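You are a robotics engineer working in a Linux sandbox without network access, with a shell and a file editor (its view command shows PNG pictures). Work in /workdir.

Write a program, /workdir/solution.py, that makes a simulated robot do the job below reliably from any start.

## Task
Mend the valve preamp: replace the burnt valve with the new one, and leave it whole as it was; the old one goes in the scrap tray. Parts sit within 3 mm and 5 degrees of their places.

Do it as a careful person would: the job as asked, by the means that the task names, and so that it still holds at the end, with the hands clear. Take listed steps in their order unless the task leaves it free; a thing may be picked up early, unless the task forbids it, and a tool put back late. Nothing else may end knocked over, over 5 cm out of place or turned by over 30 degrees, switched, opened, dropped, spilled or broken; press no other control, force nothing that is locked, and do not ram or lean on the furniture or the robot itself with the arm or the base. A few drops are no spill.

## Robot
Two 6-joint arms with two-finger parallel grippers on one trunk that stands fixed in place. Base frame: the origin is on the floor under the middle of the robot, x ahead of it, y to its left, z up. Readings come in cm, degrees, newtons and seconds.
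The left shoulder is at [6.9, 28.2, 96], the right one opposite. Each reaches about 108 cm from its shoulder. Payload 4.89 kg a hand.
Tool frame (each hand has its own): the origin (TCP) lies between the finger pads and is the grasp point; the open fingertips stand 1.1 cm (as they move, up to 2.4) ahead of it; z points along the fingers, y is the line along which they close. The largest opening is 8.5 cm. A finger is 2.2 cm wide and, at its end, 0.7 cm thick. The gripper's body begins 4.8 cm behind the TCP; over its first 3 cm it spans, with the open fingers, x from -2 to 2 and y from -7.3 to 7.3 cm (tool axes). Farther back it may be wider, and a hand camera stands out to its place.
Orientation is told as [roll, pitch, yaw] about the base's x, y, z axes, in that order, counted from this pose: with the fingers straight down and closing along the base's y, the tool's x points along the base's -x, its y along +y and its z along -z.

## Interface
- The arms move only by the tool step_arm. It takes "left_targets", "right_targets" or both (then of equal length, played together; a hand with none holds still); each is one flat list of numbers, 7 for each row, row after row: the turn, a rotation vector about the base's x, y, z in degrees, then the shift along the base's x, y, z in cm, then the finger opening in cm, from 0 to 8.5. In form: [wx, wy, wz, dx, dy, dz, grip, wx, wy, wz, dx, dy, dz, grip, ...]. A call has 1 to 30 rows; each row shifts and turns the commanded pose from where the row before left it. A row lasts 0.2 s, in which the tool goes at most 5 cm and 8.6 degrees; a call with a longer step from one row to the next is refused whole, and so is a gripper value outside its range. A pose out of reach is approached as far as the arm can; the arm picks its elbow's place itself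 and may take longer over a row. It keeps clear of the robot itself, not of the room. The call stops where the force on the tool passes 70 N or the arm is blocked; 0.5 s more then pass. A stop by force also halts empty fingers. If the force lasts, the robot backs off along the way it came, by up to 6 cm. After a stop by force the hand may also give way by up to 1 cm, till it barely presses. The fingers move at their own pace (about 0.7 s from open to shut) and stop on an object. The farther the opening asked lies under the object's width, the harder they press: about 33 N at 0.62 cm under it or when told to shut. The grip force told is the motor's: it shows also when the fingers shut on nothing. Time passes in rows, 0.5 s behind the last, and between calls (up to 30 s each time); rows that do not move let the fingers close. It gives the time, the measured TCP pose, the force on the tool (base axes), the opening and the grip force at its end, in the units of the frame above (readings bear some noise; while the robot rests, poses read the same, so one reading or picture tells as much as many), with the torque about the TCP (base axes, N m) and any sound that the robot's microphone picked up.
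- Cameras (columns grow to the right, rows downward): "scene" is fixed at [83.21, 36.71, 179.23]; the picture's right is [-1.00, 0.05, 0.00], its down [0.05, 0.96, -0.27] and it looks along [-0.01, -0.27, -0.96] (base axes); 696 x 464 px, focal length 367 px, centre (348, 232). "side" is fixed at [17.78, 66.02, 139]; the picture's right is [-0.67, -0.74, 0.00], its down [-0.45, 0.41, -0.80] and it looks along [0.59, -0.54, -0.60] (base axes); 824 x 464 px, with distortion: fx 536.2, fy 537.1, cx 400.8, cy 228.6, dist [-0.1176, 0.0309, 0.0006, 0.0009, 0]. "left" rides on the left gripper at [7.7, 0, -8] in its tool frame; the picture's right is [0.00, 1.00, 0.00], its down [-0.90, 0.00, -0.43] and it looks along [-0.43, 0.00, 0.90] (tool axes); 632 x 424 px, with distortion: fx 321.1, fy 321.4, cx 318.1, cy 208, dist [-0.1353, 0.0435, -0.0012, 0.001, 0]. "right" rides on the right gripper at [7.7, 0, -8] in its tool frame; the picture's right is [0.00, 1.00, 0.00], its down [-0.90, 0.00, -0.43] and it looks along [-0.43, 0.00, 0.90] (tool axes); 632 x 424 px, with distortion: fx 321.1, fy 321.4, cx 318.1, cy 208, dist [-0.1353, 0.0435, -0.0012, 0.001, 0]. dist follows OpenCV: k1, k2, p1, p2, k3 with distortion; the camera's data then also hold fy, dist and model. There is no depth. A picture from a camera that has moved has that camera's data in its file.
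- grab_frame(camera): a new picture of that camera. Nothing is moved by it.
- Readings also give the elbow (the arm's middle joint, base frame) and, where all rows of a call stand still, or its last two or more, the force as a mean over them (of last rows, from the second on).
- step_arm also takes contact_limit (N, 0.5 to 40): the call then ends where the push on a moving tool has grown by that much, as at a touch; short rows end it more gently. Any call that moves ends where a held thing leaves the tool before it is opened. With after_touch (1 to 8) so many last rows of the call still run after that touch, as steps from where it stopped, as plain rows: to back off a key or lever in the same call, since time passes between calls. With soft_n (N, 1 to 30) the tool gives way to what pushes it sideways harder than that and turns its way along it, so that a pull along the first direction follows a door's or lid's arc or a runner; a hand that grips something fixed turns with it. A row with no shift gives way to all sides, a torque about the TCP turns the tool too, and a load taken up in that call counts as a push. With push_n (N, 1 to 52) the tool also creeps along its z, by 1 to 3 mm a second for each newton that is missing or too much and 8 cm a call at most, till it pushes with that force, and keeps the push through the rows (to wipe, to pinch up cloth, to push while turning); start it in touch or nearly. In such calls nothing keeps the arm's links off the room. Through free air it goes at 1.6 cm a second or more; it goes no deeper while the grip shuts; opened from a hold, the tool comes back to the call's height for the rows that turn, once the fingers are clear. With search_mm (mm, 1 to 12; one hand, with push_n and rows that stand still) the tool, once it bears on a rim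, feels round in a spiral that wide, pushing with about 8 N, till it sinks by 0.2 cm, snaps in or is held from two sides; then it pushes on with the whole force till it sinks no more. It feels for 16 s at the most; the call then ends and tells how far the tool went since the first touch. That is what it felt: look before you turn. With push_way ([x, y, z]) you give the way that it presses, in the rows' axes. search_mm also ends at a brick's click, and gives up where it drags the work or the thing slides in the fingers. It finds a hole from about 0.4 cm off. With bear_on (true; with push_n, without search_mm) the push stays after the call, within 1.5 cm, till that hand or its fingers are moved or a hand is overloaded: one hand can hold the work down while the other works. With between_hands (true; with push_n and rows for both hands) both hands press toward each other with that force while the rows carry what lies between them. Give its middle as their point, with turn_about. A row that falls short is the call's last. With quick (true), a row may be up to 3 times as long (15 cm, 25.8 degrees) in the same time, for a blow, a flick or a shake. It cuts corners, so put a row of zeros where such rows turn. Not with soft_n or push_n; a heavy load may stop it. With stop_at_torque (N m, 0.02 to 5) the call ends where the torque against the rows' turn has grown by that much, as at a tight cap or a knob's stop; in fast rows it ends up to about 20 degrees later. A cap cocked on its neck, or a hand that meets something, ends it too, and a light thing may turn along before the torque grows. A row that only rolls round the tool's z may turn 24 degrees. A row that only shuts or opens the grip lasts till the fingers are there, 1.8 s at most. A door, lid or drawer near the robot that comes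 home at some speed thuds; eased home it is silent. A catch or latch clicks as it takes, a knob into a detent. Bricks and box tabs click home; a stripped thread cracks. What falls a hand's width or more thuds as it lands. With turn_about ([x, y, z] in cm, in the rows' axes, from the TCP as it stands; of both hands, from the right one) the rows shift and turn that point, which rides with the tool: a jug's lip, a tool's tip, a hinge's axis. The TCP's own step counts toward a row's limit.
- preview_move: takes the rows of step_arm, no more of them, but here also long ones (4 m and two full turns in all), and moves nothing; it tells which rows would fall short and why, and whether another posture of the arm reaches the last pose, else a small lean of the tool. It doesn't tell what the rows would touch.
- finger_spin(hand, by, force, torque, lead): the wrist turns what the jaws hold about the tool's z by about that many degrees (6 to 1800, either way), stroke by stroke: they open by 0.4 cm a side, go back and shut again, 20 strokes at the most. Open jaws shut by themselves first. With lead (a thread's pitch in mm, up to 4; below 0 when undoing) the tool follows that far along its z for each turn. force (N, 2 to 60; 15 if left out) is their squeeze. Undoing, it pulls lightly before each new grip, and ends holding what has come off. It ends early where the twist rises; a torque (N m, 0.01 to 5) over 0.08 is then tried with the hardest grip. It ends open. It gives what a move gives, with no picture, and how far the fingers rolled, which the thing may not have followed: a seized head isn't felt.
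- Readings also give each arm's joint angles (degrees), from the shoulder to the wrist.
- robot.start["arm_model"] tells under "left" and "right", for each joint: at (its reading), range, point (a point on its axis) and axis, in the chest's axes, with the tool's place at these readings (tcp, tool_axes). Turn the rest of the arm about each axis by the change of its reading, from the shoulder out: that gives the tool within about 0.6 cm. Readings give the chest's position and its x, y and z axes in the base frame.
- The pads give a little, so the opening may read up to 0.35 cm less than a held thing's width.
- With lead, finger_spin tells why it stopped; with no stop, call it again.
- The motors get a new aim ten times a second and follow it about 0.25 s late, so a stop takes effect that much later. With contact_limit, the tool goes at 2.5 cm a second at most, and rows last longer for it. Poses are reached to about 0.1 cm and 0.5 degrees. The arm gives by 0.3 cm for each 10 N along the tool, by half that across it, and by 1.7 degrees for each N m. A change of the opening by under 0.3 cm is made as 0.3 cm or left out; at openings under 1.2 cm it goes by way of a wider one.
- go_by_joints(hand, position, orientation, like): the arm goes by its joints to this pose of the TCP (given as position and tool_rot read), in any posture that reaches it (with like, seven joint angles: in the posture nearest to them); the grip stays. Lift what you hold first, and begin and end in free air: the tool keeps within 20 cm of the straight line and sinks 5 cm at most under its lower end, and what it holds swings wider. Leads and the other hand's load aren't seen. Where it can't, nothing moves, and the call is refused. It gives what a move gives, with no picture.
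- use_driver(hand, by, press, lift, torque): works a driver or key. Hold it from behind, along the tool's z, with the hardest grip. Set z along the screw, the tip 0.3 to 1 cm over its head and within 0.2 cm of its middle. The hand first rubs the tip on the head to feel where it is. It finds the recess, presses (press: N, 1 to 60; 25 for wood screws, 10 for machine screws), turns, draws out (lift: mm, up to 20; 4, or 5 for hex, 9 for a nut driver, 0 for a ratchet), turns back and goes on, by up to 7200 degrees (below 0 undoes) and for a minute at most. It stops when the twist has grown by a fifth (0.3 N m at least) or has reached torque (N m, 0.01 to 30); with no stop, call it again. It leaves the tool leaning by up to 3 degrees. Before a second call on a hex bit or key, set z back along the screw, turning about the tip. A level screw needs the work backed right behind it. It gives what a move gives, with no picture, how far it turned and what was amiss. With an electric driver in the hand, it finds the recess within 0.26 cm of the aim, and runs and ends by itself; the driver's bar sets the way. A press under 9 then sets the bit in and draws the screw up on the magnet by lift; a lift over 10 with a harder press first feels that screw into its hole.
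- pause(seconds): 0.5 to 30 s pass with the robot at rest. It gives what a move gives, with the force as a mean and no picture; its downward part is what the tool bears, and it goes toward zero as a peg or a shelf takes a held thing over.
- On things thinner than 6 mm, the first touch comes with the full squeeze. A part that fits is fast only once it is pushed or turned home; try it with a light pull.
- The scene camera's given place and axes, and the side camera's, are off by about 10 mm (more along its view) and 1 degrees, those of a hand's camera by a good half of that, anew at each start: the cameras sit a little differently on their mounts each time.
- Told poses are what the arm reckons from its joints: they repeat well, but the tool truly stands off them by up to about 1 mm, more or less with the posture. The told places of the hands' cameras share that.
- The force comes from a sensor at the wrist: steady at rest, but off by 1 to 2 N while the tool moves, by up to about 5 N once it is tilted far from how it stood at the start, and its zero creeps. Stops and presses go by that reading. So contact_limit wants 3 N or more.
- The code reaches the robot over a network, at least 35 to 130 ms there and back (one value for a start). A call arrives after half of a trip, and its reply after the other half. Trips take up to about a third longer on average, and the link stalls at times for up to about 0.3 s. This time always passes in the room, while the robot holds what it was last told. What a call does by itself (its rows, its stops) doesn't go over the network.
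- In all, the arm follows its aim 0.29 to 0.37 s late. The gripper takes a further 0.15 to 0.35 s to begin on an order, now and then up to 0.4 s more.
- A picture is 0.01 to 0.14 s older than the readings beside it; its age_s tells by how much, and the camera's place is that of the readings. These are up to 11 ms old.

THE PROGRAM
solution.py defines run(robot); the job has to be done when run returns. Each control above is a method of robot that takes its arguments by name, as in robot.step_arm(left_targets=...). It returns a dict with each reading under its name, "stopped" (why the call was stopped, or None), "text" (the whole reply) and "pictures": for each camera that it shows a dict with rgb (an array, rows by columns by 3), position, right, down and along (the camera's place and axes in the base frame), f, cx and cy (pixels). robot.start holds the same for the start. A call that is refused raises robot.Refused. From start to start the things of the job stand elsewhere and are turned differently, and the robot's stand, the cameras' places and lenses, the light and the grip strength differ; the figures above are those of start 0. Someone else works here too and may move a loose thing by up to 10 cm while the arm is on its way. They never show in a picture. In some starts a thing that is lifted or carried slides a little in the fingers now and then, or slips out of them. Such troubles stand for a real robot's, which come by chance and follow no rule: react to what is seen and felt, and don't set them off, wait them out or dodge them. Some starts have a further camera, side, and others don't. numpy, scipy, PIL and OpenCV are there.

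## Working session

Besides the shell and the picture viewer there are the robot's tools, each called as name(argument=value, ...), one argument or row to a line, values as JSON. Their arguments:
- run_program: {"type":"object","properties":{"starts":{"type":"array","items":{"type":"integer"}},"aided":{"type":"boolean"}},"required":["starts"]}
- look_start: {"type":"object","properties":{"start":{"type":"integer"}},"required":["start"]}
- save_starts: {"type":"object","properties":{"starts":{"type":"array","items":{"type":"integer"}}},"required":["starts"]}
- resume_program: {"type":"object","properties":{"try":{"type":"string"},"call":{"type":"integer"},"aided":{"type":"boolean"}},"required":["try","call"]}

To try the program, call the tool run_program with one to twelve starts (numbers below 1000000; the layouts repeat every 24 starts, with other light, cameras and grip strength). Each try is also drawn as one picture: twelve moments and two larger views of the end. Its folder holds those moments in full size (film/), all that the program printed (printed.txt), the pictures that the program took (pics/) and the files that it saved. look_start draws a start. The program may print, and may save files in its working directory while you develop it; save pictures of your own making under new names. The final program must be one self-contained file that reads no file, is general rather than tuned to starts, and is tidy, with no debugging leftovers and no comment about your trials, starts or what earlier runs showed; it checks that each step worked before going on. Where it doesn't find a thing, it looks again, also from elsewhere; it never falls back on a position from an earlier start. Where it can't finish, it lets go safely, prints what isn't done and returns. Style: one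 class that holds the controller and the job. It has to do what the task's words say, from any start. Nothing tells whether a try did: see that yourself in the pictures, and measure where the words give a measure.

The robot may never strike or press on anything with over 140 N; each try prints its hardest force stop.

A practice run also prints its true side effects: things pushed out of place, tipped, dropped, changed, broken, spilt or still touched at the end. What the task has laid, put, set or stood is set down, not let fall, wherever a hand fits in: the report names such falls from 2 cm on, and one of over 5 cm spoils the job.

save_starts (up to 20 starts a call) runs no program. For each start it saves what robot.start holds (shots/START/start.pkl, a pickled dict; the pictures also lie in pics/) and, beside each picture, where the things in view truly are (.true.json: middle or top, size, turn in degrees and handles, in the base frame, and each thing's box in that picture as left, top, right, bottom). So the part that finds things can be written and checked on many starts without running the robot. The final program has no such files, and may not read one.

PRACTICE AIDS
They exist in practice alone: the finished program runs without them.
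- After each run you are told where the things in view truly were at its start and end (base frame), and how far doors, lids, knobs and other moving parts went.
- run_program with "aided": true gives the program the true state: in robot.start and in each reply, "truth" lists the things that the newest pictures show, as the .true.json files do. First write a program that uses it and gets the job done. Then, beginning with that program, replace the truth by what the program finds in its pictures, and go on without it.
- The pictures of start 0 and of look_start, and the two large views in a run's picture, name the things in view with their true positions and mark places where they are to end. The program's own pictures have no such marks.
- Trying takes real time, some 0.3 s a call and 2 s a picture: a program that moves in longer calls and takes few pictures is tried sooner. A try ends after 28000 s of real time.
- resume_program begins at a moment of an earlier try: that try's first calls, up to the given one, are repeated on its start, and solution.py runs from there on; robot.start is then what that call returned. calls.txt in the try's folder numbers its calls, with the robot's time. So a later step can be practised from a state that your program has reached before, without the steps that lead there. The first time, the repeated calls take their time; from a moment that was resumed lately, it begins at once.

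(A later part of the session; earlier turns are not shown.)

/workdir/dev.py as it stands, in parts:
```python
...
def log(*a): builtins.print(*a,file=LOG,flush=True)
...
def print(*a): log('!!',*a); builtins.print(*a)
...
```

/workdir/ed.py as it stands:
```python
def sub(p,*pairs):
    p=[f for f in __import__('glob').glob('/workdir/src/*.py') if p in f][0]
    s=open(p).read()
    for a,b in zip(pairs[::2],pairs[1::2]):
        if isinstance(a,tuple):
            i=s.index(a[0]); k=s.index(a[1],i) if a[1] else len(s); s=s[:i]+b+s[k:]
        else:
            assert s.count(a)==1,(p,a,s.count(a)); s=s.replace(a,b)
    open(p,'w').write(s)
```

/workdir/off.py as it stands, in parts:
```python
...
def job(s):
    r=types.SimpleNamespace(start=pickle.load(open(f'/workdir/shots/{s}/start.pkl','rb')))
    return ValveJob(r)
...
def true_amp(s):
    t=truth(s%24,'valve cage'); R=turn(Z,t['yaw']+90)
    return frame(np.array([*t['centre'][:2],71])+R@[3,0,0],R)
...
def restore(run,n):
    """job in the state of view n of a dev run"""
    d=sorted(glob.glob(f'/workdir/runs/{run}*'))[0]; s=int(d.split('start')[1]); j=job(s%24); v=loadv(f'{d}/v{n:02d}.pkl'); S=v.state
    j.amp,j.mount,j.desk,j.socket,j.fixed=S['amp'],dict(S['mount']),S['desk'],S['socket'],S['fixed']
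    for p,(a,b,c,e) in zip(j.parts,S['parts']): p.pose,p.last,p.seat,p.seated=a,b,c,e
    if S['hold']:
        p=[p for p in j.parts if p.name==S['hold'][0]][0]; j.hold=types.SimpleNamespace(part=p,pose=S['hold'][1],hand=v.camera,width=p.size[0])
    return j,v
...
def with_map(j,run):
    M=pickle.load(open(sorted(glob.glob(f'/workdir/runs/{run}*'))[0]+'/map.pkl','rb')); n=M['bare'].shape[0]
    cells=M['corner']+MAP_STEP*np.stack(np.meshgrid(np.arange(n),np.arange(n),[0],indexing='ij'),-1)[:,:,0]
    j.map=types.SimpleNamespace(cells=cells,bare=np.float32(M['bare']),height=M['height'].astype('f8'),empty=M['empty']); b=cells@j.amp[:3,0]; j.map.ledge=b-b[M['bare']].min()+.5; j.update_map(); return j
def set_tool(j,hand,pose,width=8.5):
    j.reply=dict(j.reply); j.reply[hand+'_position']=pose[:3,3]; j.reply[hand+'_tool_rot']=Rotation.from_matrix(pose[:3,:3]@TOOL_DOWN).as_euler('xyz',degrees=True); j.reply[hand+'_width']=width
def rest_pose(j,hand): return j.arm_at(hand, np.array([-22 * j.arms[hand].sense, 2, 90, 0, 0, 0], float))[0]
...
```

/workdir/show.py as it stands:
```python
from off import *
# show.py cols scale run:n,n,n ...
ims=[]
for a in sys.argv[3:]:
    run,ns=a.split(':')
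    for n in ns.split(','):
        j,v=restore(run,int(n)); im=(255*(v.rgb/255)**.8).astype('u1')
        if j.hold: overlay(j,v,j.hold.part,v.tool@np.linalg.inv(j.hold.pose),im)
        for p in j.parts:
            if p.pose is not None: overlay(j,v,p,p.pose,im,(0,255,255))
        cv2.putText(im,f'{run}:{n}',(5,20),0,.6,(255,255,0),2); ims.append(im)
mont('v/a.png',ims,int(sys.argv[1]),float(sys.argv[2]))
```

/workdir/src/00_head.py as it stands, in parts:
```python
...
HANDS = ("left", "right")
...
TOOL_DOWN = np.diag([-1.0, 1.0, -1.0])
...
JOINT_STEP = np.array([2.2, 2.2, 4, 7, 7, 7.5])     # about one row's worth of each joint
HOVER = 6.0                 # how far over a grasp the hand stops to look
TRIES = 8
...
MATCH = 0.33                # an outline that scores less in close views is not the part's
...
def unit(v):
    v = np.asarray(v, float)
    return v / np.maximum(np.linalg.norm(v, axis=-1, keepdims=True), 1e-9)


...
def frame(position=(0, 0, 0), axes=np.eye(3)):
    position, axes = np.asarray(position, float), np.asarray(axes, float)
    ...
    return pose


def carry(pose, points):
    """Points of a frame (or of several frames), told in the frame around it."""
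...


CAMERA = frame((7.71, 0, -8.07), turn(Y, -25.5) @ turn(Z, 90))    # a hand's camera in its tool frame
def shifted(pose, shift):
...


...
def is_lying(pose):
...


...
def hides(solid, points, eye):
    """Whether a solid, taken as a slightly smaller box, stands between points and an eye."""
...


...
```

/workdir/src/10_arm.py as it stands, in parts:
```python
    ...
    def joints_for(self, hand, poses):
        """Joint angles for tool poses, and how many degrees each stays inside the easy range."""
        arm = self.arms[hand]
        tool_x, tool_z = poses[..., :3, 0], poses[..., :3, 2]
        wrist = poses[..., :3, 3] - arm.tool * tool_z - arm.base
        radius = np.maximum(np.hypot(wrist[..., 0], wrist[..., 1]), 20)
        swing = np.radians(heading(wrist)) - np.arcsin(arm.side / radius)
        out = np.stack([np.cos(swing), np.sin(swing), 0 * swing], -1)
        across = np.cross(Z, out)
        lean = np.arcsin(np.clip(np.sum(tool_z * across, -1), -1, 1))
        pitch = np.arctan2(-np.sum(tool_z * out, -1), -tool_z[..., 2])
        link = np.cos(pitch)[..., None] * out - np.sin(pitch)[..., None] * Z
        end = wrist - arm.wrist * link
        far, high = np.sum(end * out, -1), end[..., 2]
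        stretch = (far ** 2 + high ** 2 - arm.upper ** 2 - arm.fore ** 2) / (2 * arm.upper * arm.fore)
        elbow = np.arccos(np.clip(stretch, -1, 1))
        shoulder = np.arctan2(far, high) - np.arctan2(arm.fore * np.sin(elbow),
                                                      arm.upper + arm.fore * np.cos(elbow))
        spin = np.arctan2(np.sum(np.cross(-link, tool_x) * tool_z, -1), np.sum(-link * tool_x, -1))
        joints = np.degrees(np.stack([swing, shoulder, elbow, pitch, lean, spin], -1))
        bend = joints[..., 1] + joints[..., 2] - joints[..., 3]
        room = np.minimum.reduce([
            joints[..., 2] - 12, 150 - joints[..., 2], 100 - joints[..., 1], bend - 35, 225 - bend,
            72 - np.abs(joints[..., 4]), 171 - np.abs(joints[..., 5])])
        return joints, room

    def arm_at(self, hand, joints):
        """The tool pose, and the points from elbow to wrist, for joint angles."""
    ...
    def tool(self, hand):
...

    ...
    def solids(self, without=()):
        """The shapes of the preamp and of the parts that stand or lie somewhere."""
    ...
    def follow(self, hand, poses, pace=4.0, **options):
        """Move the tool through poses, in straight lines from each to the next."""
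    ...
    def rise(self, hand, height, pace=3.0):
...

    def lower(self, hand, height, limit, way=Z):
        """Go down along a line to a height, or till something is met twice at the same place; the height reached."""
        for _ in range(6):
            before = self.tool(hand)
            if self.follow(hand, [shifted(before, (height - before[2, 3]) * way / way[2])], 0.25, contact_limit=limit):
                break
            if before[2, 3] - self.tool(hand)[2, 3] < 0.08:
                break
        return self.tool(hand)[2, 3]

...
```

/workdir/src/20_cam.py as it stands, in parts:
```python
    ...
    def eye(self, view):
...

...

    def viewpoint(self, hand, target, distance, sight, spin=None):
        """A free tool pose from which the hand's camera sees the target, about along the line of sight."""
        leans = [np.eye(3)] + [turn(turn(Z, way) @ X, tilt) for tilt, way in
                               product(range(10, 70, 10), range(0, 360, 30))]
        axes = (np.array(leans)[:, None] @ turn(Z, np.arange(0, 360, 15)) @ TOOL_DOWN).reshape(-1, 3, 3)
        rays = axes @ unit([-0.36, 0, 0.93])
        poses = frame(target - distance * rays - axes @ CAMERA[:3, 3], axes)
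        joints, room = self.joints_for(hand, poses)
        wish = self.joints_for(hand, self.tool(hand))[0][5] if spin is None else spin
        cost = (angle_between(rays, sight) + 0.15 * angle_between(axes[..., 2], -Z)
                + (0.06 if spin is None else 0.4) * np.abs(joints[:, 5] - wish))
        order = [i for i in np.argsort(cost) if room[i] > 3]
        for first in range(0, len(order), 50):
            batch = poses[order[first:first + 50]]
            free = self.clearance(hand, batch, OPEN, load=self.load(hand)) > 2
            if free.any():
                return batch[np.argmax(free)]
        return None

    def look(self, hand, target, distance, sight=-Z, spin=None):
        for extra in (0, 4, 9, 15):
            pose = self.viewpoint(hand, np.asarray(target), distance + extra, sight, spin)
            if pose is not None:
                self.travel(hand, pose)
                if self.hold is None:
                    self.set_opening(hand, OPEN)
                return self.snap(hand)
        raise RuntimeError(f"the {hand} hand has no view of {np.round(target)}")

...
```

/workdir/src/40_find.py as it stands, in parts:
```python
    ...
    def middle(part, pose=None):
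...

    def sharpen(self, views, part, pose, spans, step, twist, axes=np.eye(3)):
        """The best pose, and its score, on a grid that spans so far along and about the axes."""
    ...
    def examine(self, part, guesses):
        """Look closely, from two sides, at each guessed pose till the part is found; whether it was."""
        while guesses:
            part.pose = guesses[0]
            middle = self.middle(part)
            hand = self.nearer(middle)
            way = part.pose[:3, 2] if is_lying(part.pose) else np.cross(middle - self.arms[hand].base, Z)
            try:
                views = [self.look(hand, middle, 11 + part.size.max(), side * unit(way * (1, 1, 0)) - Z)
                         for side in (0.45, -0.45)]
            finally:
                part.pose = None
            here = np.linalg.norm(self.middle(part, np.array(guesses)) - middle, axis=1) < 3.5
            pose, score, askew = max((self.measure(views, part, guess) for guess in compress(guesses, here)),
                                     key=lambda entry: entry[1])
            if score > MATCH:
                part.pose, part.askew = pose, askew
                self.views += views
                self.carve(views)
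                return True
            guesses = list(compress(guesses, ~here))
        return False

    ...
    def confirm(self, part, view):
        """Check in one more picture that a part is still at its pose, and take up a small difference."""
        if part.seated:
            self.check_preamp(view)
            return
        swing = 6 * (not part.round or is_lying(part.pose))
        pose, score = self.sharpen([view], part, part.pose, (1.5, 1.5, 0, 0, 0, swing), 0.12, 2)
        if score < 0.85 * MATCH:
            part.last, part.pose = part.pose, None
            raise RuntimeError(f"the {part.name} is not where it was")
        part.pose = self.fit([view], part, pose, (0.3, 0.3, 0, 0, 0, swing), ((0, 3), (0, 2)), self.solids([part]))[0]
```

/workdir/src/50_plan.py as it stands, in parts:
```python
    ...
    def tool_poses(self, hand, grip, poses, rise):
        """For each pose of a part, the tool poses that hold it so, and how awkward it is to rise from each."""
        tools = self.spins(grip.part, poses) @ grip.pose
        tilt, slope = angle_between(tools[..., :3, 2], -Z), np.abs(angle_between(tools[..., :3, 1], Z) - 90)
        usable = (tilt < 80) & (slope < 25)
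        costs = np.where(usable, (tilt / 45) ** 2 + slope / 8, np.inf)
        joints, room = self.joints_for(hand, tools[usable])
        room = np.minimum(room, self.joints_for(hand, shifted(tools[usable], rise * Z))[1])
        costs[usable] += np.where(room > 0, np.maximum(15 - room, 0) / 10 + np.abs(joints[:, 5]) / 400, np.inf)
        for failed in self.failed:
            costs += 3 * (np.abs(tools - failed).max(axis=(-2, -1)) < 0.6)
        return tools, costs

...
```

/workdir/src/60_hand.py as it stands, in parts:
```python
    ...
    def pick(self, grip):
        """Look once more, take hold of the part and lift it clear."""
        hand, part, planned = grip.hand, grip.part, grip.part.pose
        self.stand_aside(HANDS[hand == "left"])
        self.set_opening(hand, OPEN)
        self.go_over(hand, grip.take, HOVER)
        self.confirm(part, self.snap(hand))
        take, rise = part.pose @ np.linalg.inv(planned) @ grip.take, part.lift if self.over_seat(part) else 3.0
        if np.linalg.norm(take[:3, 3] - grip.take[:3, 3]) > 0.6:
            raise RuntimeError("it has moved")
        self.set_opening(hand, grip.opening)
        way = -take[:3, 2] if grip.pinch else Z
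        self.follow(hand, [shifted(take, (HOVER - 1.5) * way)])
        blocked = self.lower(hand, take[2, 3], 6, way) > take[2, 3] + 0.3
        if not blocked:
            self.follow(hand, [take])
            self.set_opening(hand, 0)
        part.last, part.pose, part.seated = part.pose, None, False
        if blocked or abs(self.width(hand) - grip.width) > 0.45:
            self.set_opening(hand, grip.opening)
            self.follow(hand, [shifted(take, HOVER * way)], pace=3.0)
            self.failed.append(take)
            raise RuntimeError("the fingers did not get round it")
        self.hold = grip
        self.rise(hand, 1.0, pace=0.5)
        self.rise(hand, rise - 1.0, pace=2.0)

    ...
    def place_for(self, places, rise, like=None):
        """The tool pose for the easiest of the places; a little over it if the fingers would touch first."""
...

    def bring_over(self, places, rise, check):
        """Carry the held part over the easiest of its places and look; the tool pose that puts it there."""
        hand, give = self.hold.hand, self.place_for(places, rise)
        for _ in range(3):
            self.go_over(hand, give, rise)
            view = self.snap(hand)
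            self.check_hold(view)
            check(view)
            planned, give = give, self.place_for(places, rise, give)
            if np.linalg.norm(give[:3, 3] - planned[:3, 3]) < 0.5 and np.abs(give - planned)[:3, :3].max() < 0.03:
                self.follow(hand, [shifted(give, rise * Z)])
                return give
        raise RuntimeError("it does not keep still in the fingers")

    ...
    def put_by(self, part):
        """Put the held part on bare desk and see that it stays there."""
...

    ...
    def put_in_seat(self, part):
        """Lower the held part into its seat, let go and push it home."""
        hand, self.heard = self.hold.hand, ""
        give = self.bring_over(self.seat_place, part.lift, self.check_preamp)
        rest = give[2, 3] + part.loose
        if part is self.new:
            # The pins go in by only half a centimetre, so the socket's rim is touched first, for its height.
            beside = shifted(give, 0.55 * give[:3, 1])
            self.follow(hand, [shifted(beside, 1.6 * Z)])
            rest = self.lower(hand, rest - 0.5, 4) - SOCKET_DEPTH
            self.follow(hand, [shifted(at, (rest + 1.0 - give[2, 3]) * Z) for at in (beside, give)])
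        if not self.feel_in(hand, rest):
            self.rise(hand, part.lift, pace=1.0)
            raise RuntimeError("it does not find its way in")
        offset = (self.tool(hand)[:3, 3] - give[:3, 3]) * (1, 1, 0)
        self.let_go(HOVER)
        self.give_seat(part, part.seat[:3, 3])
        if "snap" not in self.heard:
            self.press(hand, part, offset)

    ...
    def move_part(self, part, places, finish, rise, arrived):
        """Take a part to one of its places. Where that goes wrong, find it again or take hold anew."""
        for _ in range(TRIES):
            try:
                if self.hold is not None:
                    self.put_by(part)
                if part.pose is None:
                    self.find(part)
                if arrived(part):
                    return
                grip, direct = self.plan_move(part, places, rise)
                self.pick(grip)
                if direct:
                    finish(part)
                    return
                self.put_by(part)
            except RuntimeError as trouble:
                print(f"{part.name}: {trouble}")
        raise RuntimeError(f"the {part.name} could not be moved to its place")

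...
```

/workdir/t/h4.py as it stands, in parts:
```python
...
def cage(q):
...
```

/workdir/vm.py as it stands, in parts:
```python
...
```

View /workdir/v/a.png

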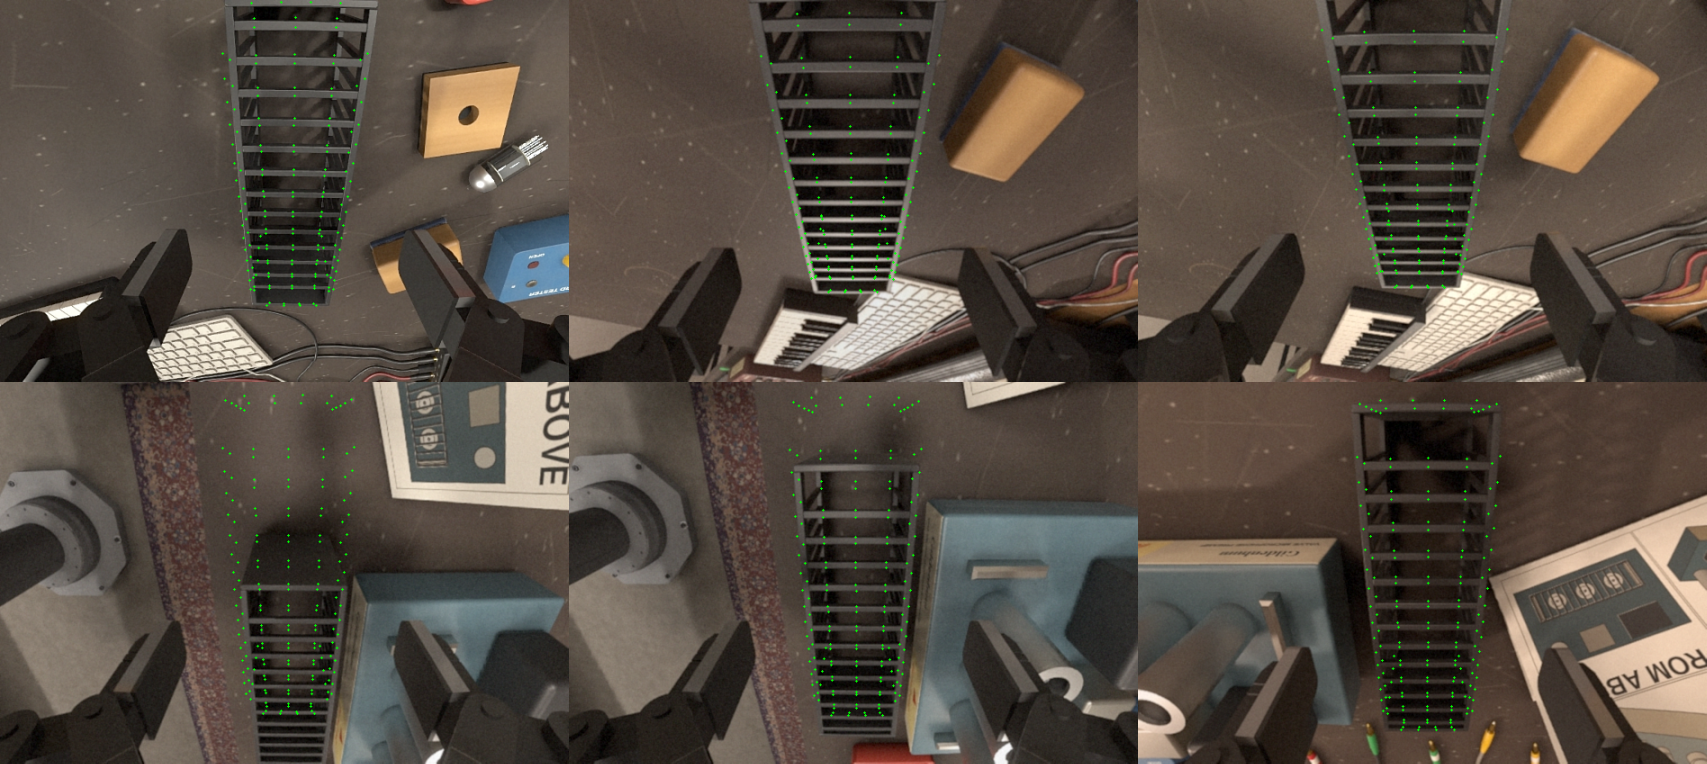

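```bash
cd /workdir && grep -n "" runs/022_start75/log.txt | sed -n '/grip cage #1[5-9]\|grip cage #2/,$p' | cut -c1-210 | head -50; echo; grep -n "" runs/022_start76/log.txt | sed -n '/grip new/,/grip shield/p' | cut -c1-250 | head -90
```

```text
100: grip cage #227 left tilt 0 cam down open 6.8 cost 0.0/0.2 at [89.28 25.71 76.94] 0.0s
101:   confirm cage v37 0.59 [0.01 0.01 0.  ] err [ 0.09 -0.07 -0.01] tilt 0/0
102:      #234 t467 l [89.3, 25.68, 76.89] [0.0, 0.1, -0.2] F [0.1, -0.8, 0.0] w 6.83 6 
103:      #236 t470 l [89.31, 25.67, 76.92] [-0.2, -0.3, 0.3] F [-0.5, -0.6, -0.4] w 5.2 
104:      #239 t473 l [89.3, 25.7, 87.71] [-0.1, -0.3, 0.2] F [0.5, -0.7, -0.5] w 0.0 the held thing left the tool; the commanded pose is now the 
105:!! cage: it slipped out of the fingers
106: find cage #239
107:   measure cage v41 0.66 False [89.34 25.69 74.89] err [ 0.04 -0.01 -0.01] tilt 0/0
108:   measure cage v41 0.30 True [89.32 25.57 75.11] err [ 0.02 -0.13  0.21] tilt 64/0
109:   measure cage v41 0.29 True [89.33 25.95 75.03] err [0.03 0.25 0.13] tilt 65/0
110:   measure cage v41 0.34 True [89.37 27.03 76.05] err [0.07 1.33 1.15] tilt 33/0
111: grip cage #256 left tilt 20 cam down open 6.8 cost 0.1/1.4 at [88.64 25.68 76.81] 0.0s
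112:   confirm cage v43 0.51 [0.1 0.  0. ] err [ 0.14 -0.01 -0.01] tilt 0/0
113:      #262 t519 l [88.69, 25.69, 76.79] [0.2, -20.3, 0.3] F [-0.4, -0.7, 0.6] w 6.8 6 
114:      #264 t522 l [88.78, 25.69, 76.76] [-0.1, -19.9, 0.4] F [-0.4, -0.8, 1.4] w 5.2 
115:   hold cage v44 0.51 0.17 0.36 SLID [-0.   -0.08  0.67] 0 err [ 0.01 -0.24 -0.06] tilt 0/0
116:   amp v44 0.67 [-0.08 -0.04  0.  ] 0.14
117:   hold cage v45 0.36 0.34 0.34  err [ 0.07 -0.24 -0.12] tilt 0/0
118:   amp v45 0.50 [0. 0. 0.] 0.00
119:   give [81.99  9.45 82.28] tilt 20
120:      #274 t541 l [82.0, 9.46, 83.24] [-0.2, -19.8, -89.9] F [0.4, -0.3, -1.5] w 5.2 5 
121:      #275 t542 l [81.98, 9.46, 82.74] [-0.2, -19.8, -89.9] F [0.1, -0.4, -1.0] w 5.2 5 
122:   press [81.99  8.82 85.79]
123:      #280 t551 l [81.96, 8.8, 85.91] [0.2, 0.0, -89.8] F [0.3, -0.5, 0.5] w 4.32 4 TOUCH
124:      #281 t552 l [81.96, 8.8, 85.91] [0.2, 0.0, -89.8] F [0.2, -0.7, 0.5] w 4.32 4 TOUCH
125:      #282 t554 l [81.96, 8.8, 85.9] [0.2, 0.0, -89.8] F [0.0, -0.5, 3.4] w 4.32 
126:      #283 t554 l [81.97, 8.79, 85.89] [0.2, 0.0, -89.8] F [-0.5, -0.5, 6.8] w 4.32 
127:      #284 t555 l [81.98, 8.79, 85.88] [0.2, 0.0, -89.8] F [-1.6, -0.1, 10.4] w 4.35 
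128:      #285 t556 l [81.97, 8.79, 85.86] [0.3, -0.1, -89.8] F [-0.3, -0.7, 13.8] w 4.4 
129:      #286 t557 l [82.0, 8.77, 85.85] [0.2, 0.0, -89.7] F [-2.3, 0.4, 17.5] w 4.4 
130:      #287 t559 l [81.91, 8.84, 85.82] [0.2, -0.1, -89.8] F [-3.7, 1.0, 20.0] w 4.11  heard: snap
131:!! The preamp is mended.
132:end t 568.7 calls 290 MB 307

43: grip new valve #133 left tilt 70 cam up open 3.7 cost 0.3/5.3 at [65.07  1.22 73.84] 4.1s
44: grip new valve #133 left tilt 70 cam up open 3.7 cost 0.3/4.9 at [65.07  1.22 73.84] 3.2s
45:   confirm new valve v28 0.36 [0.   0.05 0.  ] err [0.21 0.25 0.01] tilt 90/90
46:      #139 t323 l [65.05, 1.23, 73.84] [-0.1, 20.0, -163.5] F [-0.9, -0.9, 0.4] w 3.7 6 
47:      #141 t326 l [65.09, 1.3, 73.84] [-0.1, 20.0, -163.0] F [-0.1, -0.4, 0.5] w 2.08 
48:   hold new valve v29 0.36 0.65 0.65  err [ 0.22  0.18 -0.25] tilt 0/1
49:   amp v29 0.68 [-0.11 -0.18  0.  ] 0.09
50:   give [45.45  3.6  79.63] tilt 70
51:      #150 t343 l [45.51, 3.78, 82.44] [0.7, -70.0, 21.5] F [0.1, -0.8, -0.6] w 2.08 4 
52:      #152 t346 l [45.43, 3.59, 82.34] [0.7, -70.0, 22.0] F [-0.2, -1.0, -0.4] w 2.08 5 
53:      #153 t359 l [45.43, 3.59, 82.34] [0.7, -70.0, 22.0] F [0.2, -0.9, -0.4] w 2.08 10 5 [0, 0, -1] 
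54:      #155 t362 l [45.41, 3.59, 82.35] [0.7, -70.0, 22.0] F [-0.9, -0.8, -1.4] w 2.08 5 
55:      #156 t374 l [45.41, 3.59, 82.35] [0.7, -70.0, 22.0] F [-1.1, -0.9, -1.4] w 2.08 10 5 [0, 0, -1] 
56:      #158 t377 l [45.44, 3.58, 82.35] [0.7, -70.0, 22.0] F [-0.3, -1.0, -1.8] w 2.08 5 
57:      #159 t390 l [45.44, 3.58, 82.35] [0.7, -70.0, 22.0] F [-0.3, -0.7, -1.9] w 2.08 10 5 [0, 0, -1] 
58:      #161 t393 l [45.41, 3.6, 82.34] [0.7, -70.0, 22.0] F [-0.6, 0.1, -0.7] w 2.08 5 
59:      #162 t406 l [45.41, 3.6, 82.34] [0.7, -70.0, 22.0] F [-0.6, -0.2, -1.0] w 2.08 10 5 [0, 0, -1] 
60:      #164 t409 l [45.42, 3.62, 82.32] [0.7, -70.0, 22.0] F [-0.3, -0.5, -0.9] w 2.08 5 
61:      #165 t421 l [45.42, 3.62, 82.32] [0.7, -70.0, 22.0] F [-0.3, -0.3, -1.1] w 2.08 10 5 [0, 0, -1] 
62:!! new valve: it does not find its way in
63:   hold new valve v30 0.65 0.45 0.45  err [ 0.07  0.21 -0.05] tilt 90/91
64:   give [37.97 23.4  73.84] tilt 20
65:      #173 t440 l [38.05, 23.35, 73.86] [-0.5, 19.8, -80.1] F [0.4, -0.4, 0.3] w 2.08 3.5 TOUCH
66:      #174 t441 l [38.05, 23.35, 73.86] [-0.5, 19.8, -80.1] F [0.4, -0.5, 0.3] w 2.08 3.5 TOUCH
67:   confirm new valve v31 0.51 [ 0.12 -0.09  0.  ] err [0.05 0.16 0.01] tilt 90/90
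68: grip new valve #179 left tilt 60 cam up open 3.7 cost 0.3/3.4 at [38.15 22.93 73.84] 2.5s
69:   confirm new valve v32 0.51 [-0.01  0.05  0.  ] err [0.05 0.21 0.01] tilt 90/90
70:      #185 t459 l [38.16, 23.03, 73.79] [-0.5, 30.1, -80.6] F [-0.1, -0.4, 0.2] w 3.73 6 
71:      #187 t461 l [38.1, 22.95, 73.8] [-0.9, 29.8, -80.8] F [-0.2, -0.5, 0.2] w 2.08 
72:   hold new valve v33 0.51 0.57 0.57  err [ 0.23  0.21 -0.11] tilt 0/1
73:   amp v33 0.62 [-0.06 -0.07  0.  ] -0.51
74:   give [45.93  2.81 80.02] tilt 60
75:      #196 t478 l [45.51, 3.13, 80.62] [0.7, -59.7, 52.3] F [-0.2, -1.1, -0.5] w 2.08 4 TOUCH
76:      #197 t479 l [45.51, 3.13, 80.62] [0.7, -59.7, 52.3] F [0.3, -1.4, -0.1] w 2.08 4 TOUCH
77:      #199 t482 l [45.92, 2.86, 80.03] [-0.4, -60.1, 52.7] F [0.3, -0.5, 1.0] w 2.08 5 TOUCH
78:      #200 t483 l [45.92, 2.85, 80.03] [-0.4, -60.1, 52.7] F [0.4, -0.3, 0.9] w 2.08 5 TOUCH
79:   press [47.04  4.26 84.35]
80:      #203 t487 l [45.93, 2.87, 85.99] [-0.5, -60.1, 52.8] F [-0.1, -1.1, -1.1] w 0.0 
81:      #205 t494 l [47.03, 4.27, 84.49] [-0.2, -0.1, 89.4] F [0.0, -1.2, 0.8] w 0.0 4 TOUCH
82:      #206 t495 l [47.06, 4.25, 84.49] [-0.2, -0.1, 89.4] F [0.2, -1.3, 1.6] w 0.0 4 TOUCH
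83:      #207 t496 l [47.03, 4.3, 84.47] [-0.3, 0.0, 89.4] F [0.6, -1.4, 4.6] w 0.0 
84:      #208 t497 l [47.08, 4.24, 84.44] [-0.3, 0.0, 89.4] F [-0.2, -1.1, 9.7] w 0.0 
85:      #209 t498 l [47.06, 4.22, 84.44] [-0.4, 0.1, 89.4] F [0.1, -0.7, 13.7] w 0.0 
86:      #210 t498 l [47.12, 4.21, 84.43] [-0.5, 0.1, 89.4] F [-0.3, -0.9, 16.6] w 0.0 
87:      #211 t499 l [47.17, 4.15, 84.39] [-0.6, 0.2, 89.4] F [0.4, -0.5, 20.9] w 0.0 
88:      #212 t500 l [47.13, 4.26, 84.31] [-0.3, 0.2, 89.4] F [-0.6, 2.5, 23.2] w 0.0  heard: snap
89: grip shield #213 right tilt 0 cam down open 4.5 cost 0.0/1.5 at [38.19  8.82 76.61] 0.7s
```

```bash
cd /workdir && ./py show.py 3 0.9 022_start75:37,38,39,41,42,43
```

```text
(no output)
```

View /workdir/v/a.png

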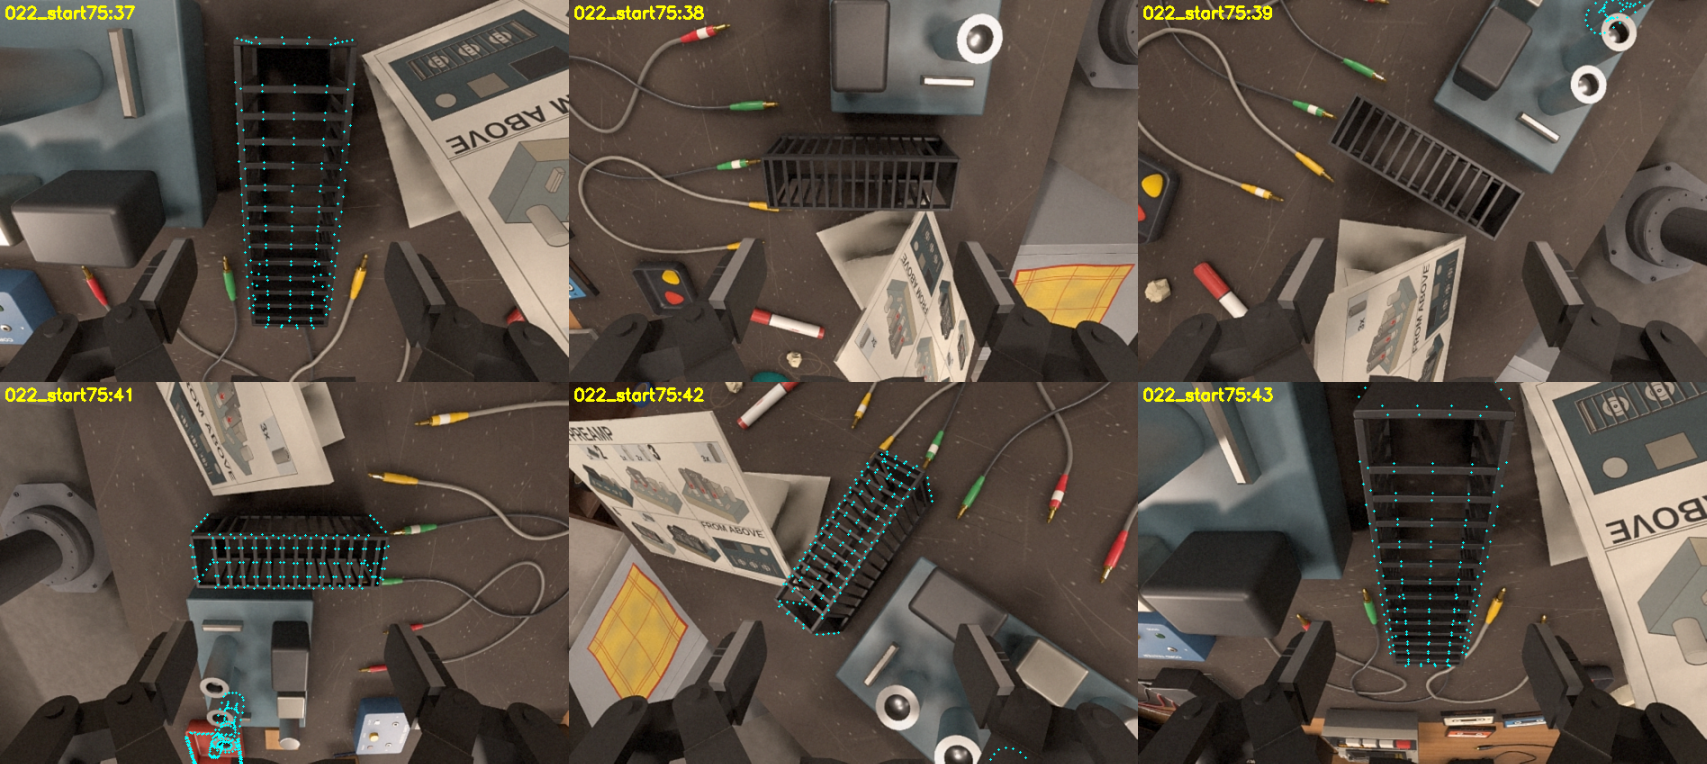

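```bash
cd /workdir && ls runs/022_start76 | head -20; sed -n '148,156p' runs/022_start76/calls.txt | cut -c1-400; cat > t/k2.py <<'E'
from off import *
j,v=restore('022_start76',29)
for z in (85,82.34,80):
    p=frame((45.43,3.59,z),Rotation.from_euler('xyz',[.7,-70,22],degrees=True).as_matrix()@TOOL_DOWN)
    q,r=j.joints_for('left',p); print(q,r,j.arm_at('left',q)[1])
print(j.robot.start['arm_model']['left']['range'], j.robot.start['arm_model']['left']['at'])
E
./py t/k2.py
```

```text
calls.txt
film
film.png
log.txt
map.pkl
pics
printed.txt
solution.py
v00.pkl
v01.pkl
v02.pkl
v03.pkl
v04.pkl
v05.pkl
v06.pkl
v07.pkl
v08.pkl
v09.pkl
v10.pkl
v11.pkl
148 338.9 s step_arm
149 339.8 s step_arm
150 343.0 s step_arm
151 344.1 s step_arm
152 346.2 s step_arm
153 358.9 s step_arm
154 359.9 s step_arm
155 361.8 s step_arm
156 374.5 s step_arm
[-53.29  45.79 119.34 -33.54  65.78 -53.73] 6.22434990149344 [[ 24.21  17.56 125.63]
 [ 30.22   9.49  87.75]
 [ 19.47   1.48  87.75]
 [ 24.46  -5.2   93.28]]
[-53.29  49.77 118.34 -33.54  65.78 -53.73] 6.22434990149344 [[ 25.39  15.97 123.44]
 [ 30.22   9.49  85.09]
 [ 19.47   1.48  85.09]
 [ 24.46  -5.2   90.62]]
[-53.29  53.28 117.24 -33.54  65.78 -53.73] 6.22434990149344 [[ 26.36  14.67 121.41]
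 [ 30.22   9.49  82.75]
 [ 19.47   1.48  82.75]
 [ 24.46  -5.2   88.28]]
[[-170.0, 170.0], [-95.0, 112.0], [0.0, 0.0], [2.0, 164.0], [-66.0, 273.0], [-170.0, 170.0], [-175.0, 175.0]] [-6.57, -1.6, 0.0, 95.06, 93.45, 89.98, -6.58]
```

```bash
cd /workdir && cat > t/k3.py <<'E'
from off import *
import re
j=job(4); R=[]
for f in glob.glob('runs/0[12]*/log.txt'):
    for l in open(f):
        m=re.match(r'\s+#\d+ t\d+ ([lr]) (\[.*?\]) (\[.*?\])',l)
        if m:
            h='left' if m[1]=='l' else 'right'; p=frame(eval(m[2]),Rotation.from_euler('xyz',eval(m[3]),degrees=True).as_matrix()@TOOL_DOWN)
            c=j.arm_at(h,j.joints_for(h,p)[0])[1][1:]; d=np.hypot(c[:,0],c[:,1]); R.append((round(d.min(),1),f[5:16],h,tuple(c[d.argmin()].round().tolist())))
seen=set()
for r in sorted(R):
    if (r[1],r[0]//2) not in seen: print(r); seen.add((r[1],r[0]//2))
    if len(seen)>14: break
print([ (s,true_amp(s)[:2,3].round().tolist()) for s in range(24)])
E
./py t/k3.py
```

```text
(np.float64(19.5), '022_start76', 'left', (19.0, 1.0, 85.0))
(np.float64(25.0), '019_start52', 'left', (25.0, 1.0, 97.0))
(np.float64(28.0), '022_start76', 'left', (27.0, -6.0, 97.0))
(np.float64(28.1), '019_start52', 'left', (27.0, -7.0, 96.0))
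(np.float64(30.3), '019_start52', 'right', (30.0, 3.0, 101.0))
(np.float64(31.0), '022_start76', 'right', (31.0, 2.0, 101.0))
(np.float64(35.2), '022_start76', 'left', (32.0, 15.0, 98.0))
(np.float64(35.9), '019_start52', 'right', (31.0, 18.0, 101.0))
(np.float64(36.0), '019_start52', 'right', (31.0, 17.0, 101.0))
(np.float64(38.8), '019_start52', 'right', (39.0, -2.0, 106.0))
(np.float64(38.9), '022_start76', 'right', (39.0, -2.0, 106.0))
(np.float64(43.5), '019_start52', 'left', (38.0, -21.0, 99.0))
(np.float64(43.7), '021_start69', 'left', (43.0, -10.0, 98.0))
(np.float64(44.0), '019_start52', 'left', (40.0, -19.0, 100.0))
(np.float64(44.0), '021_start69', 'left', (44.0, 5.0, 84.0))
[(0, [85.0, 14.0]), (1, [90.0, 9.0]), (2, [85.0, 9.0]), (3, [85.0, 9.0]), (4, [50.0, 9.0]), (5, [90.0, 4.0]), (6, [80.0, 4.0]), (7, [80.0, 9.0]), (8, [90.0, 14.0]), (9, [85.0, 4.0]), (10, [90.0, 4.0]), (11, [90.0, 14.0]), (12, [90.0, 4.0]), (13, [80.0, 19.0]), (14, [85.0, 9.0]), (15, [85.0, 9.0]), (16, [90.0, 19.0]), (17, [85.0, 9.0]), (18, [85.0, 19.0]), (19, [90.0, 14.0]), (20, [80.0, 4.0]), (21, [77.0, 6.0]), (22, [85.0, 14.0]), (23, [85.0, 9.0])]
```

```bash
cd /workdir && for s in 3 72 73 74 75 76 77; do echo == $s; awk '/grip shield/{f=1} /grip (burnt|cage)/{f=0} f' runs/022_start$s/log.txt | grep -E "w 2\.[89]|press" | cut -c1-110 | awk '{print $1,$3,$7,$8,$9}' | tr '\n' ';'; echo; done
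```

```text
== 3
#92 l [0.2, -0.3, -37.5];#93 l [0.3, -0.4, -37.6];#99 l [0.0, -0.3, -15.0];#100 l [0.0, -0.3, -15.0];#197 l [-0.1, -0.1, -15.0];#207 l [-0.1, 0.1, -30.0];#208 l [-0.1, 0.1, -30.0];#209 l [-0.1, 0.1, -30.0];press 4.2   ;
== 72
#123 l [-0.2, -0.3, -37.7];#124 l [-0.1, -0.3, -37.7];#130 l [-0.2, 0.2, -15.0];#131 l [-0.2, 0.2, -15.0];#230 l [0.1, 0.0, -14.9];#240 l [0.1, -0.1, -29.9];#241 l [0.1, -0.1, -29.9];#242 l [0.1, -0.1, -29.9];press 9.14   ;
== 73
#95 r [-0.4, -10.4, 30.0];#96 r [-0.5, -10.4, 30.0];#102 r [0.0, -10.2, 29.9];#103 r [0.0, -10.2, 29.9];#196 r [0.3, -10.3, 30.0];#203 r [-0.1, -10.0, 37.4];#204 r [-0.1, -10.0, 37.4];#205 r [-0.1, -10.0, 37.4];press 4.29   ;
== 74
#91 l [-0.2, 0.0, -37.7];#92 l [-0.1, -0.1, -37.7];#98 l [0.0, 0.1, -14.9];#99 l [0.0, 0.1, -14.9];#197 l [-0.1, 0.0, -15.1];#207 l [-0.2, -0.1, -30.1];#208 l [-0.1, -0.2, -30.1];#209 l [-0.1, -0.1, -30.1];#210 l [0.8, -0.4, -30.8];#212 l [-0.3, 0.1, -30.3];#213 l [-0.3, 0.1, -30.3];#214 l [0.2, -0.7, -31.4];#215 l [0.4, -0.8, -31.4];press 4.12   ;
== 75
#96 l [-0.2, 0.1, -37.6];#97 l [-0.2, 0.1, -37.6];#103 l [-0.1, 0.0, 0.0];#104 l [-0.1, 0.0, 0.0];#200 l [-0.2, -0.1, -0.1];#210 l [0.1, -0.2, -29.7];#211 l [0.1, -0.2, -29.7];#212 l [0.1, -0.2, -29.7];#213 l [-0.8, 0.1, -29.8];#214 l [-0.8, 0.1, -29.8];press 4.07   ;
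== 76
#96 r [-0.3, -0.2, 37.3];#97 r [-0.4, -0.2, 37.3];#103 r [0.2, -0.1, 45.0];#104 r [0.2, -0.1, 45.0];#224 r [-0.1, -0.1, 45.0];#231 r [0.2, 0.4, 37.2];#232 r [0.2, 0.4, 37.2];#233 r [-0.1, 0.3, 37.2];#234 r [-0.1, 0.3, 37.2];press 4.26   ;
== 77
#101 r [-0.3, -9.8, 30.2];#102 r [-0.3, -9.9, 30.2];#108 r [0.0, -10.2, 29.8];#109 r [0.0, -10.2, 29.8];#208 r [0.0, -10.4, 29.9];#218 r [0.0, -9.9, 30.1];#219 r [0.0, -9.9, 30.1];#220 r [-0.6, -10.0, 29.8];#221 r [-0.6, -10.0, 29.8];press -0.86   ;
```

```bash
cd /workdir && cp -r src src_ok3 && cat > t/e1.py <<'E'
from ed import sub
sub('10_arm',
'''            72 - np.abs(joints[..., 4]), 171 - np.abs(joints[..., 5])])''',
'''            72 - np.abs(joints[..., 4]), 171 - np.abs(joints[..., 5]),
            2 * (np.linalg.norm((end + arm.base)[..., :2], axis=-1) - TRUNK_ROOM)])''',
'''            if self.follow(hand, [shifted(before, (height - before[2, 3]) * way / way[2])], 0.25, contact_limit=limit):
                break
            if before[2, 3] - self.tool(hand)[2, 3] < 0.08:
                break
''','''            free = self.follow(hand, [shifted(before, (height - before[2, 3]) * way / way[2])], 0.25, contact_limit=limit)
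            if free and self.tool(hand)[2, 3] > height + 0.5:
                self.failed.append(before)
                raise RuntimeError(f"the {hand} arm does not reach so far down")
            if free or before[2, 3] - self.tool(hand)[2, 3] < 0.08:
                break
''')
sub('00_head','''HOVER = 6.0 ''','''TRUNK_ROOM = 24.0           # how far the wrist keeps from the robot's own middle
HOVER = 6.0 ''')
sub('50_plan','''np.abs(tools - failed).max(axis=(-2, -1)) < 0.6''','''np.abs(tools - failed)[..., :2, :].max(axis=(-2, -1)) < 0.6''')
sub('20_cam',
'''    def viewpoint(self, hand, target, distance, sight, spin=None):
        """A free tool pose from which the hand's camera sees the target, about along the line of sight."""''',
'''    def viewpoint(self, hand, target, distance, sight, spin=None, part=None):
        """A free tool pose from which the camera sees the target, about along the line of sight; a part, whole."""''',
'''        order = [i for i in np.argsort(cost) if room[i] > 3]
''','''        if part is not None:
            points, eyes = carry(part.pose, part.outline[::6, :3]), (target - distance * rays)[:, None]
            cost += 100 * np.any([hides(solid, points, eyes) for solid in self.solids([part])], axis=0).mean(axis=1)
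        order = [i for i in np.argsort(cost) if room[i] > 3]
''',
'''    def look(self, hand, target, distance, sight=-Z, spin=None):''','''    def look(self, hand, target, distance, sight=-Z, spin=None, part=None):''',
'''distance + extra, sight, spin)''','''distance + extra, sight, spin, part)''')
sub('40_find',
'''side * unit(way * (1, 1, 0)) - Z)
''','''side * unit(way * (1, 1, 0)) - Z, part=part)
''',
('''        swing = 6 * (not part.round or is_lying(part.pose))''','''            part.last, part.pose = part.pose, None
            raise RuntimeError(f"the {part.name} is not'''),
'''        swing, reach = 6 * (not part.round or is_lying(part.pose)), 0.5 if part is self.cage else 1.5
        pose, score = self.sharpen([view], part, part.pose, (reach, reach, 0, 0, 0, swing), 0.12, 2)
        # The cage's bars repeat, so it still matches fairly well when it has been pushed along its length.
        pushed = self.sharpen([view], part, pose, (0.25, 10 * (part is self.cage), 0, 0, 0, 0), 0.12, 2, pose[:3, :3])[1]
        if score < max(0.85 * MATCH, pushed - 0.08):
            self.failed.append(view.tool)
''')
sub('60_hand',
'''        self.hold = grip
        self.rise(hand, 1.0''','''        if part is self.shield:
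            grip.pose = np.linalg.inv(part.last) @ take
        self.hold = grip
        self.rise(hand, 1.0''',
'''    def bring_over(self, places, rise, check):''','''    def bring_over(self, places, rise, check, like=None):''',
'''self.hold.hand, self.place_for(places, rise)
''','''self.hold.hand, self.place_for(places, rise, like)
''',
'''        give = self.bring_over(self.seat_place, part.lift, self.check_preamp)
''','''        turned_as_before = self.amp @ part.seat @ self.hold.pose if part is self.shield else None
        give = self.bring_over(self.seat_place, part.lift, self.check_preamp, turned_as_before)
''',
'''                if self.hold is not None:
                    self.put_by(part)
                if part.pose is None:
''','''                doubtful = self.hold is not None
                if doubtful:
                    self.put_by(part)
                    part.last = part.pose
                if doubtful or part.pose is None:
''')
E
python3 t/e1.py && cat > t/k4.py <<'E'
from off import *
for run,n in (('022_start74',20),('022_start77',20),('021_start60',20),('022_start73',35),('022_start73',38),('022_start73',40),('022_start73',41),('022_start3',20),('022_start75',43)):
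    j,v=restore(run,n); p=j.cage; a=j.middle(p); t=time.time()
    try: j.confirm(p,v); print(run,n,j.middle(p)-a,time.time()-t)
    except RuntimeError as e: print(run,n,e)
j,v=restore('022_start63',16); with_map(j,'022_start63'); p=j.new
for hd in HANDS: set_tool(j,hd,rest_pose(j,hd))
m=j.middle(p); way=p.pose[:3,2]
for side in (.45,-.45):
  for part in (None,p):
    t=time.time(); q=j.viewpoint('left',m,17,side*unit(way*(1,1,0))-Z,None,part); print((q@CAMERA)[:3,3],time.time()-t)
E
./py t/k4.py
```

```text
022_start74 20 [0.06 0.06 0.  ] 0.20701837539672852
022_start77 20 [ 0.04 -0.17  0.  ] 0.26955580711364746
021_start60 20 [ 0.05 -0.06  0.  ] 0.1130533218383789
022_start73 35 the cage is not where it was
022_start73 38 the cage is not where it was
022_start73 40 the cage is not where it was
022_start73 41 [-0.02 -0.04  0.  ] 0.11240816116333008
022_start3 20 [ 0.12 -0.08  0.  ] 0.1125640869140625
022_start75 43 [0.1 0.  0. ] 0.11943912506103516
[67.04  8.78 87.15] 0.011601924896240234
[67.04  8.78 87.15] 0.044502973556518555
[80.46 15.44 87.41] 0.010815143585205078
[80.46 15.44 87.41] 0.044130563735961914
```

```bash
cd /workdir && cat > t/k5.py <<'E'
from off import *
j,v=restore('022_start63',17); with_map(j,'022_start63'); p=j.new
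print(j.eye(v)[:3,3], j.cage.pose[:3,3], p.pose)
pts=carry(p.pose,p.outline[::6,:3]); print(pts)
for s in j.solids([p]): print(hides(s,pts,np.array([[[80.46,15.44,87.41]]])).astype(int), s.pose[:3,3],s.half)
E
./py t/k5.py
```

```text
[80.62 15.33 86.4 ] [82.03  8.88 75.82] [[ 0.   -0.59  0.81 72.11]
 [ 0.    0.81  0.59  9.36]
 [-1.    0.    0.   72.07]
 [ 0.    0.    0.    1.  ]]
[[72.34  9.53 72.07]
 [72.81  9.87 72.07]
 [73.55 10.4  71.19]
 [74.33 10.97 72.07]
 [75.68 10.98 71.68]
 [74.76 12.26 71.68]
 [75.47 12.24 71.17]
 [75.98 12.17 72.07]
 [75.98 12.17 72.07]]
[[0 0 0 0 0 0 0 0 0]] [85.03  8.87 73.42] [ 6.95 10.95  2.4 ]
[[0 0 0 0 0 0 0 0 0]] [89.55 14.36 78.32] [1.85 3.05 2.5 ]
[[0 0 0 0 0 0 0 0 0]] [89.68  6.82 77.57] [1.6  1.95 1.75]
[[0 0 0 0 0 0 0 0 0]] [89.57  1.05 78.1 ] [1.3  1.3  2.27]
[[0 0 0 0 0 0 0 0 0]] [82.01  0.98 76.47] [2.25 0.35 0.65]
[[0 0 0 0 0 0 0 0 0]] [82.06 16.78 76.47] [2.25 0.35 0.65]
[[0 0 0 0 0 0 0 0 0]] [82.02  4.08 79.12] [1.45 1.45 3.3 ]
[[0 0 0 0 0 0 0 0 0]] [82.03  8.88 79.12] [1.45 1.45 3.3 ]
[[0 0 0 0 0 0 0 0 0]] [82.05 13.68 79.12] [1.45 1.45 3.3 ]
[[0 0 0 0 0 0 0 0 0]] [82.03  8.88 79.72] [2.6 8.7 3.9]
[[0 0 0 0 0 0 0 0 0]] [ 72.75 -12.45  72.32] [0.25 5.5  1.3 ]
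[[0 0 0 0 0 0 0 0 0]] [ 77.01 -17.69  72.32] [4.5  0.25 1.3 ]
[[0 0 0 0 0 0 0 0 0]] [ 81.25 -12.43  72.32] [0.25 5.5  1.3 ]
[[0 0 0 0 0 0 0 0 0]] [76.98 -7.19 72.32] [4.5  0.25 1.3 ]
[[0 0 0 0 0 0 0 0 0]] [ 77.   -12.44  71.22] [4.5 5.5 0.2]
```

```bash
cd /workdir && cat > t/e2.py <<'E'
from ed import sub
sub('00_head','''def hides(solid, points, eye):
    """Whether a solid, taken as a slightly smaller box, stands between points and an eye."""''',
'''def hides(solid, points, eye, margin=-0.2):
    """Whether a solid, taken as a box with a margin, stands between points and an eye."""''',
'(solid.half - 0.2) - start)','(solid.half + margin) - start)')
sub('20_cam','hides(solid, points, eyes) for','hides(solid, points, eyes, 0.9) for')
E
python3 t/e2.py; ./py t/k4.py | tail -4; cat src/*.py dev.py > solution.py
```

```text
[67.04  8.78 87.15] 0.02239227294921875
[67.04  8.78 87.15] 0.07967495918273926
[80.46 15.44 87.41] 0.02260613441467285
[79.07 15.11 87.96] 0.08460450172424316
```

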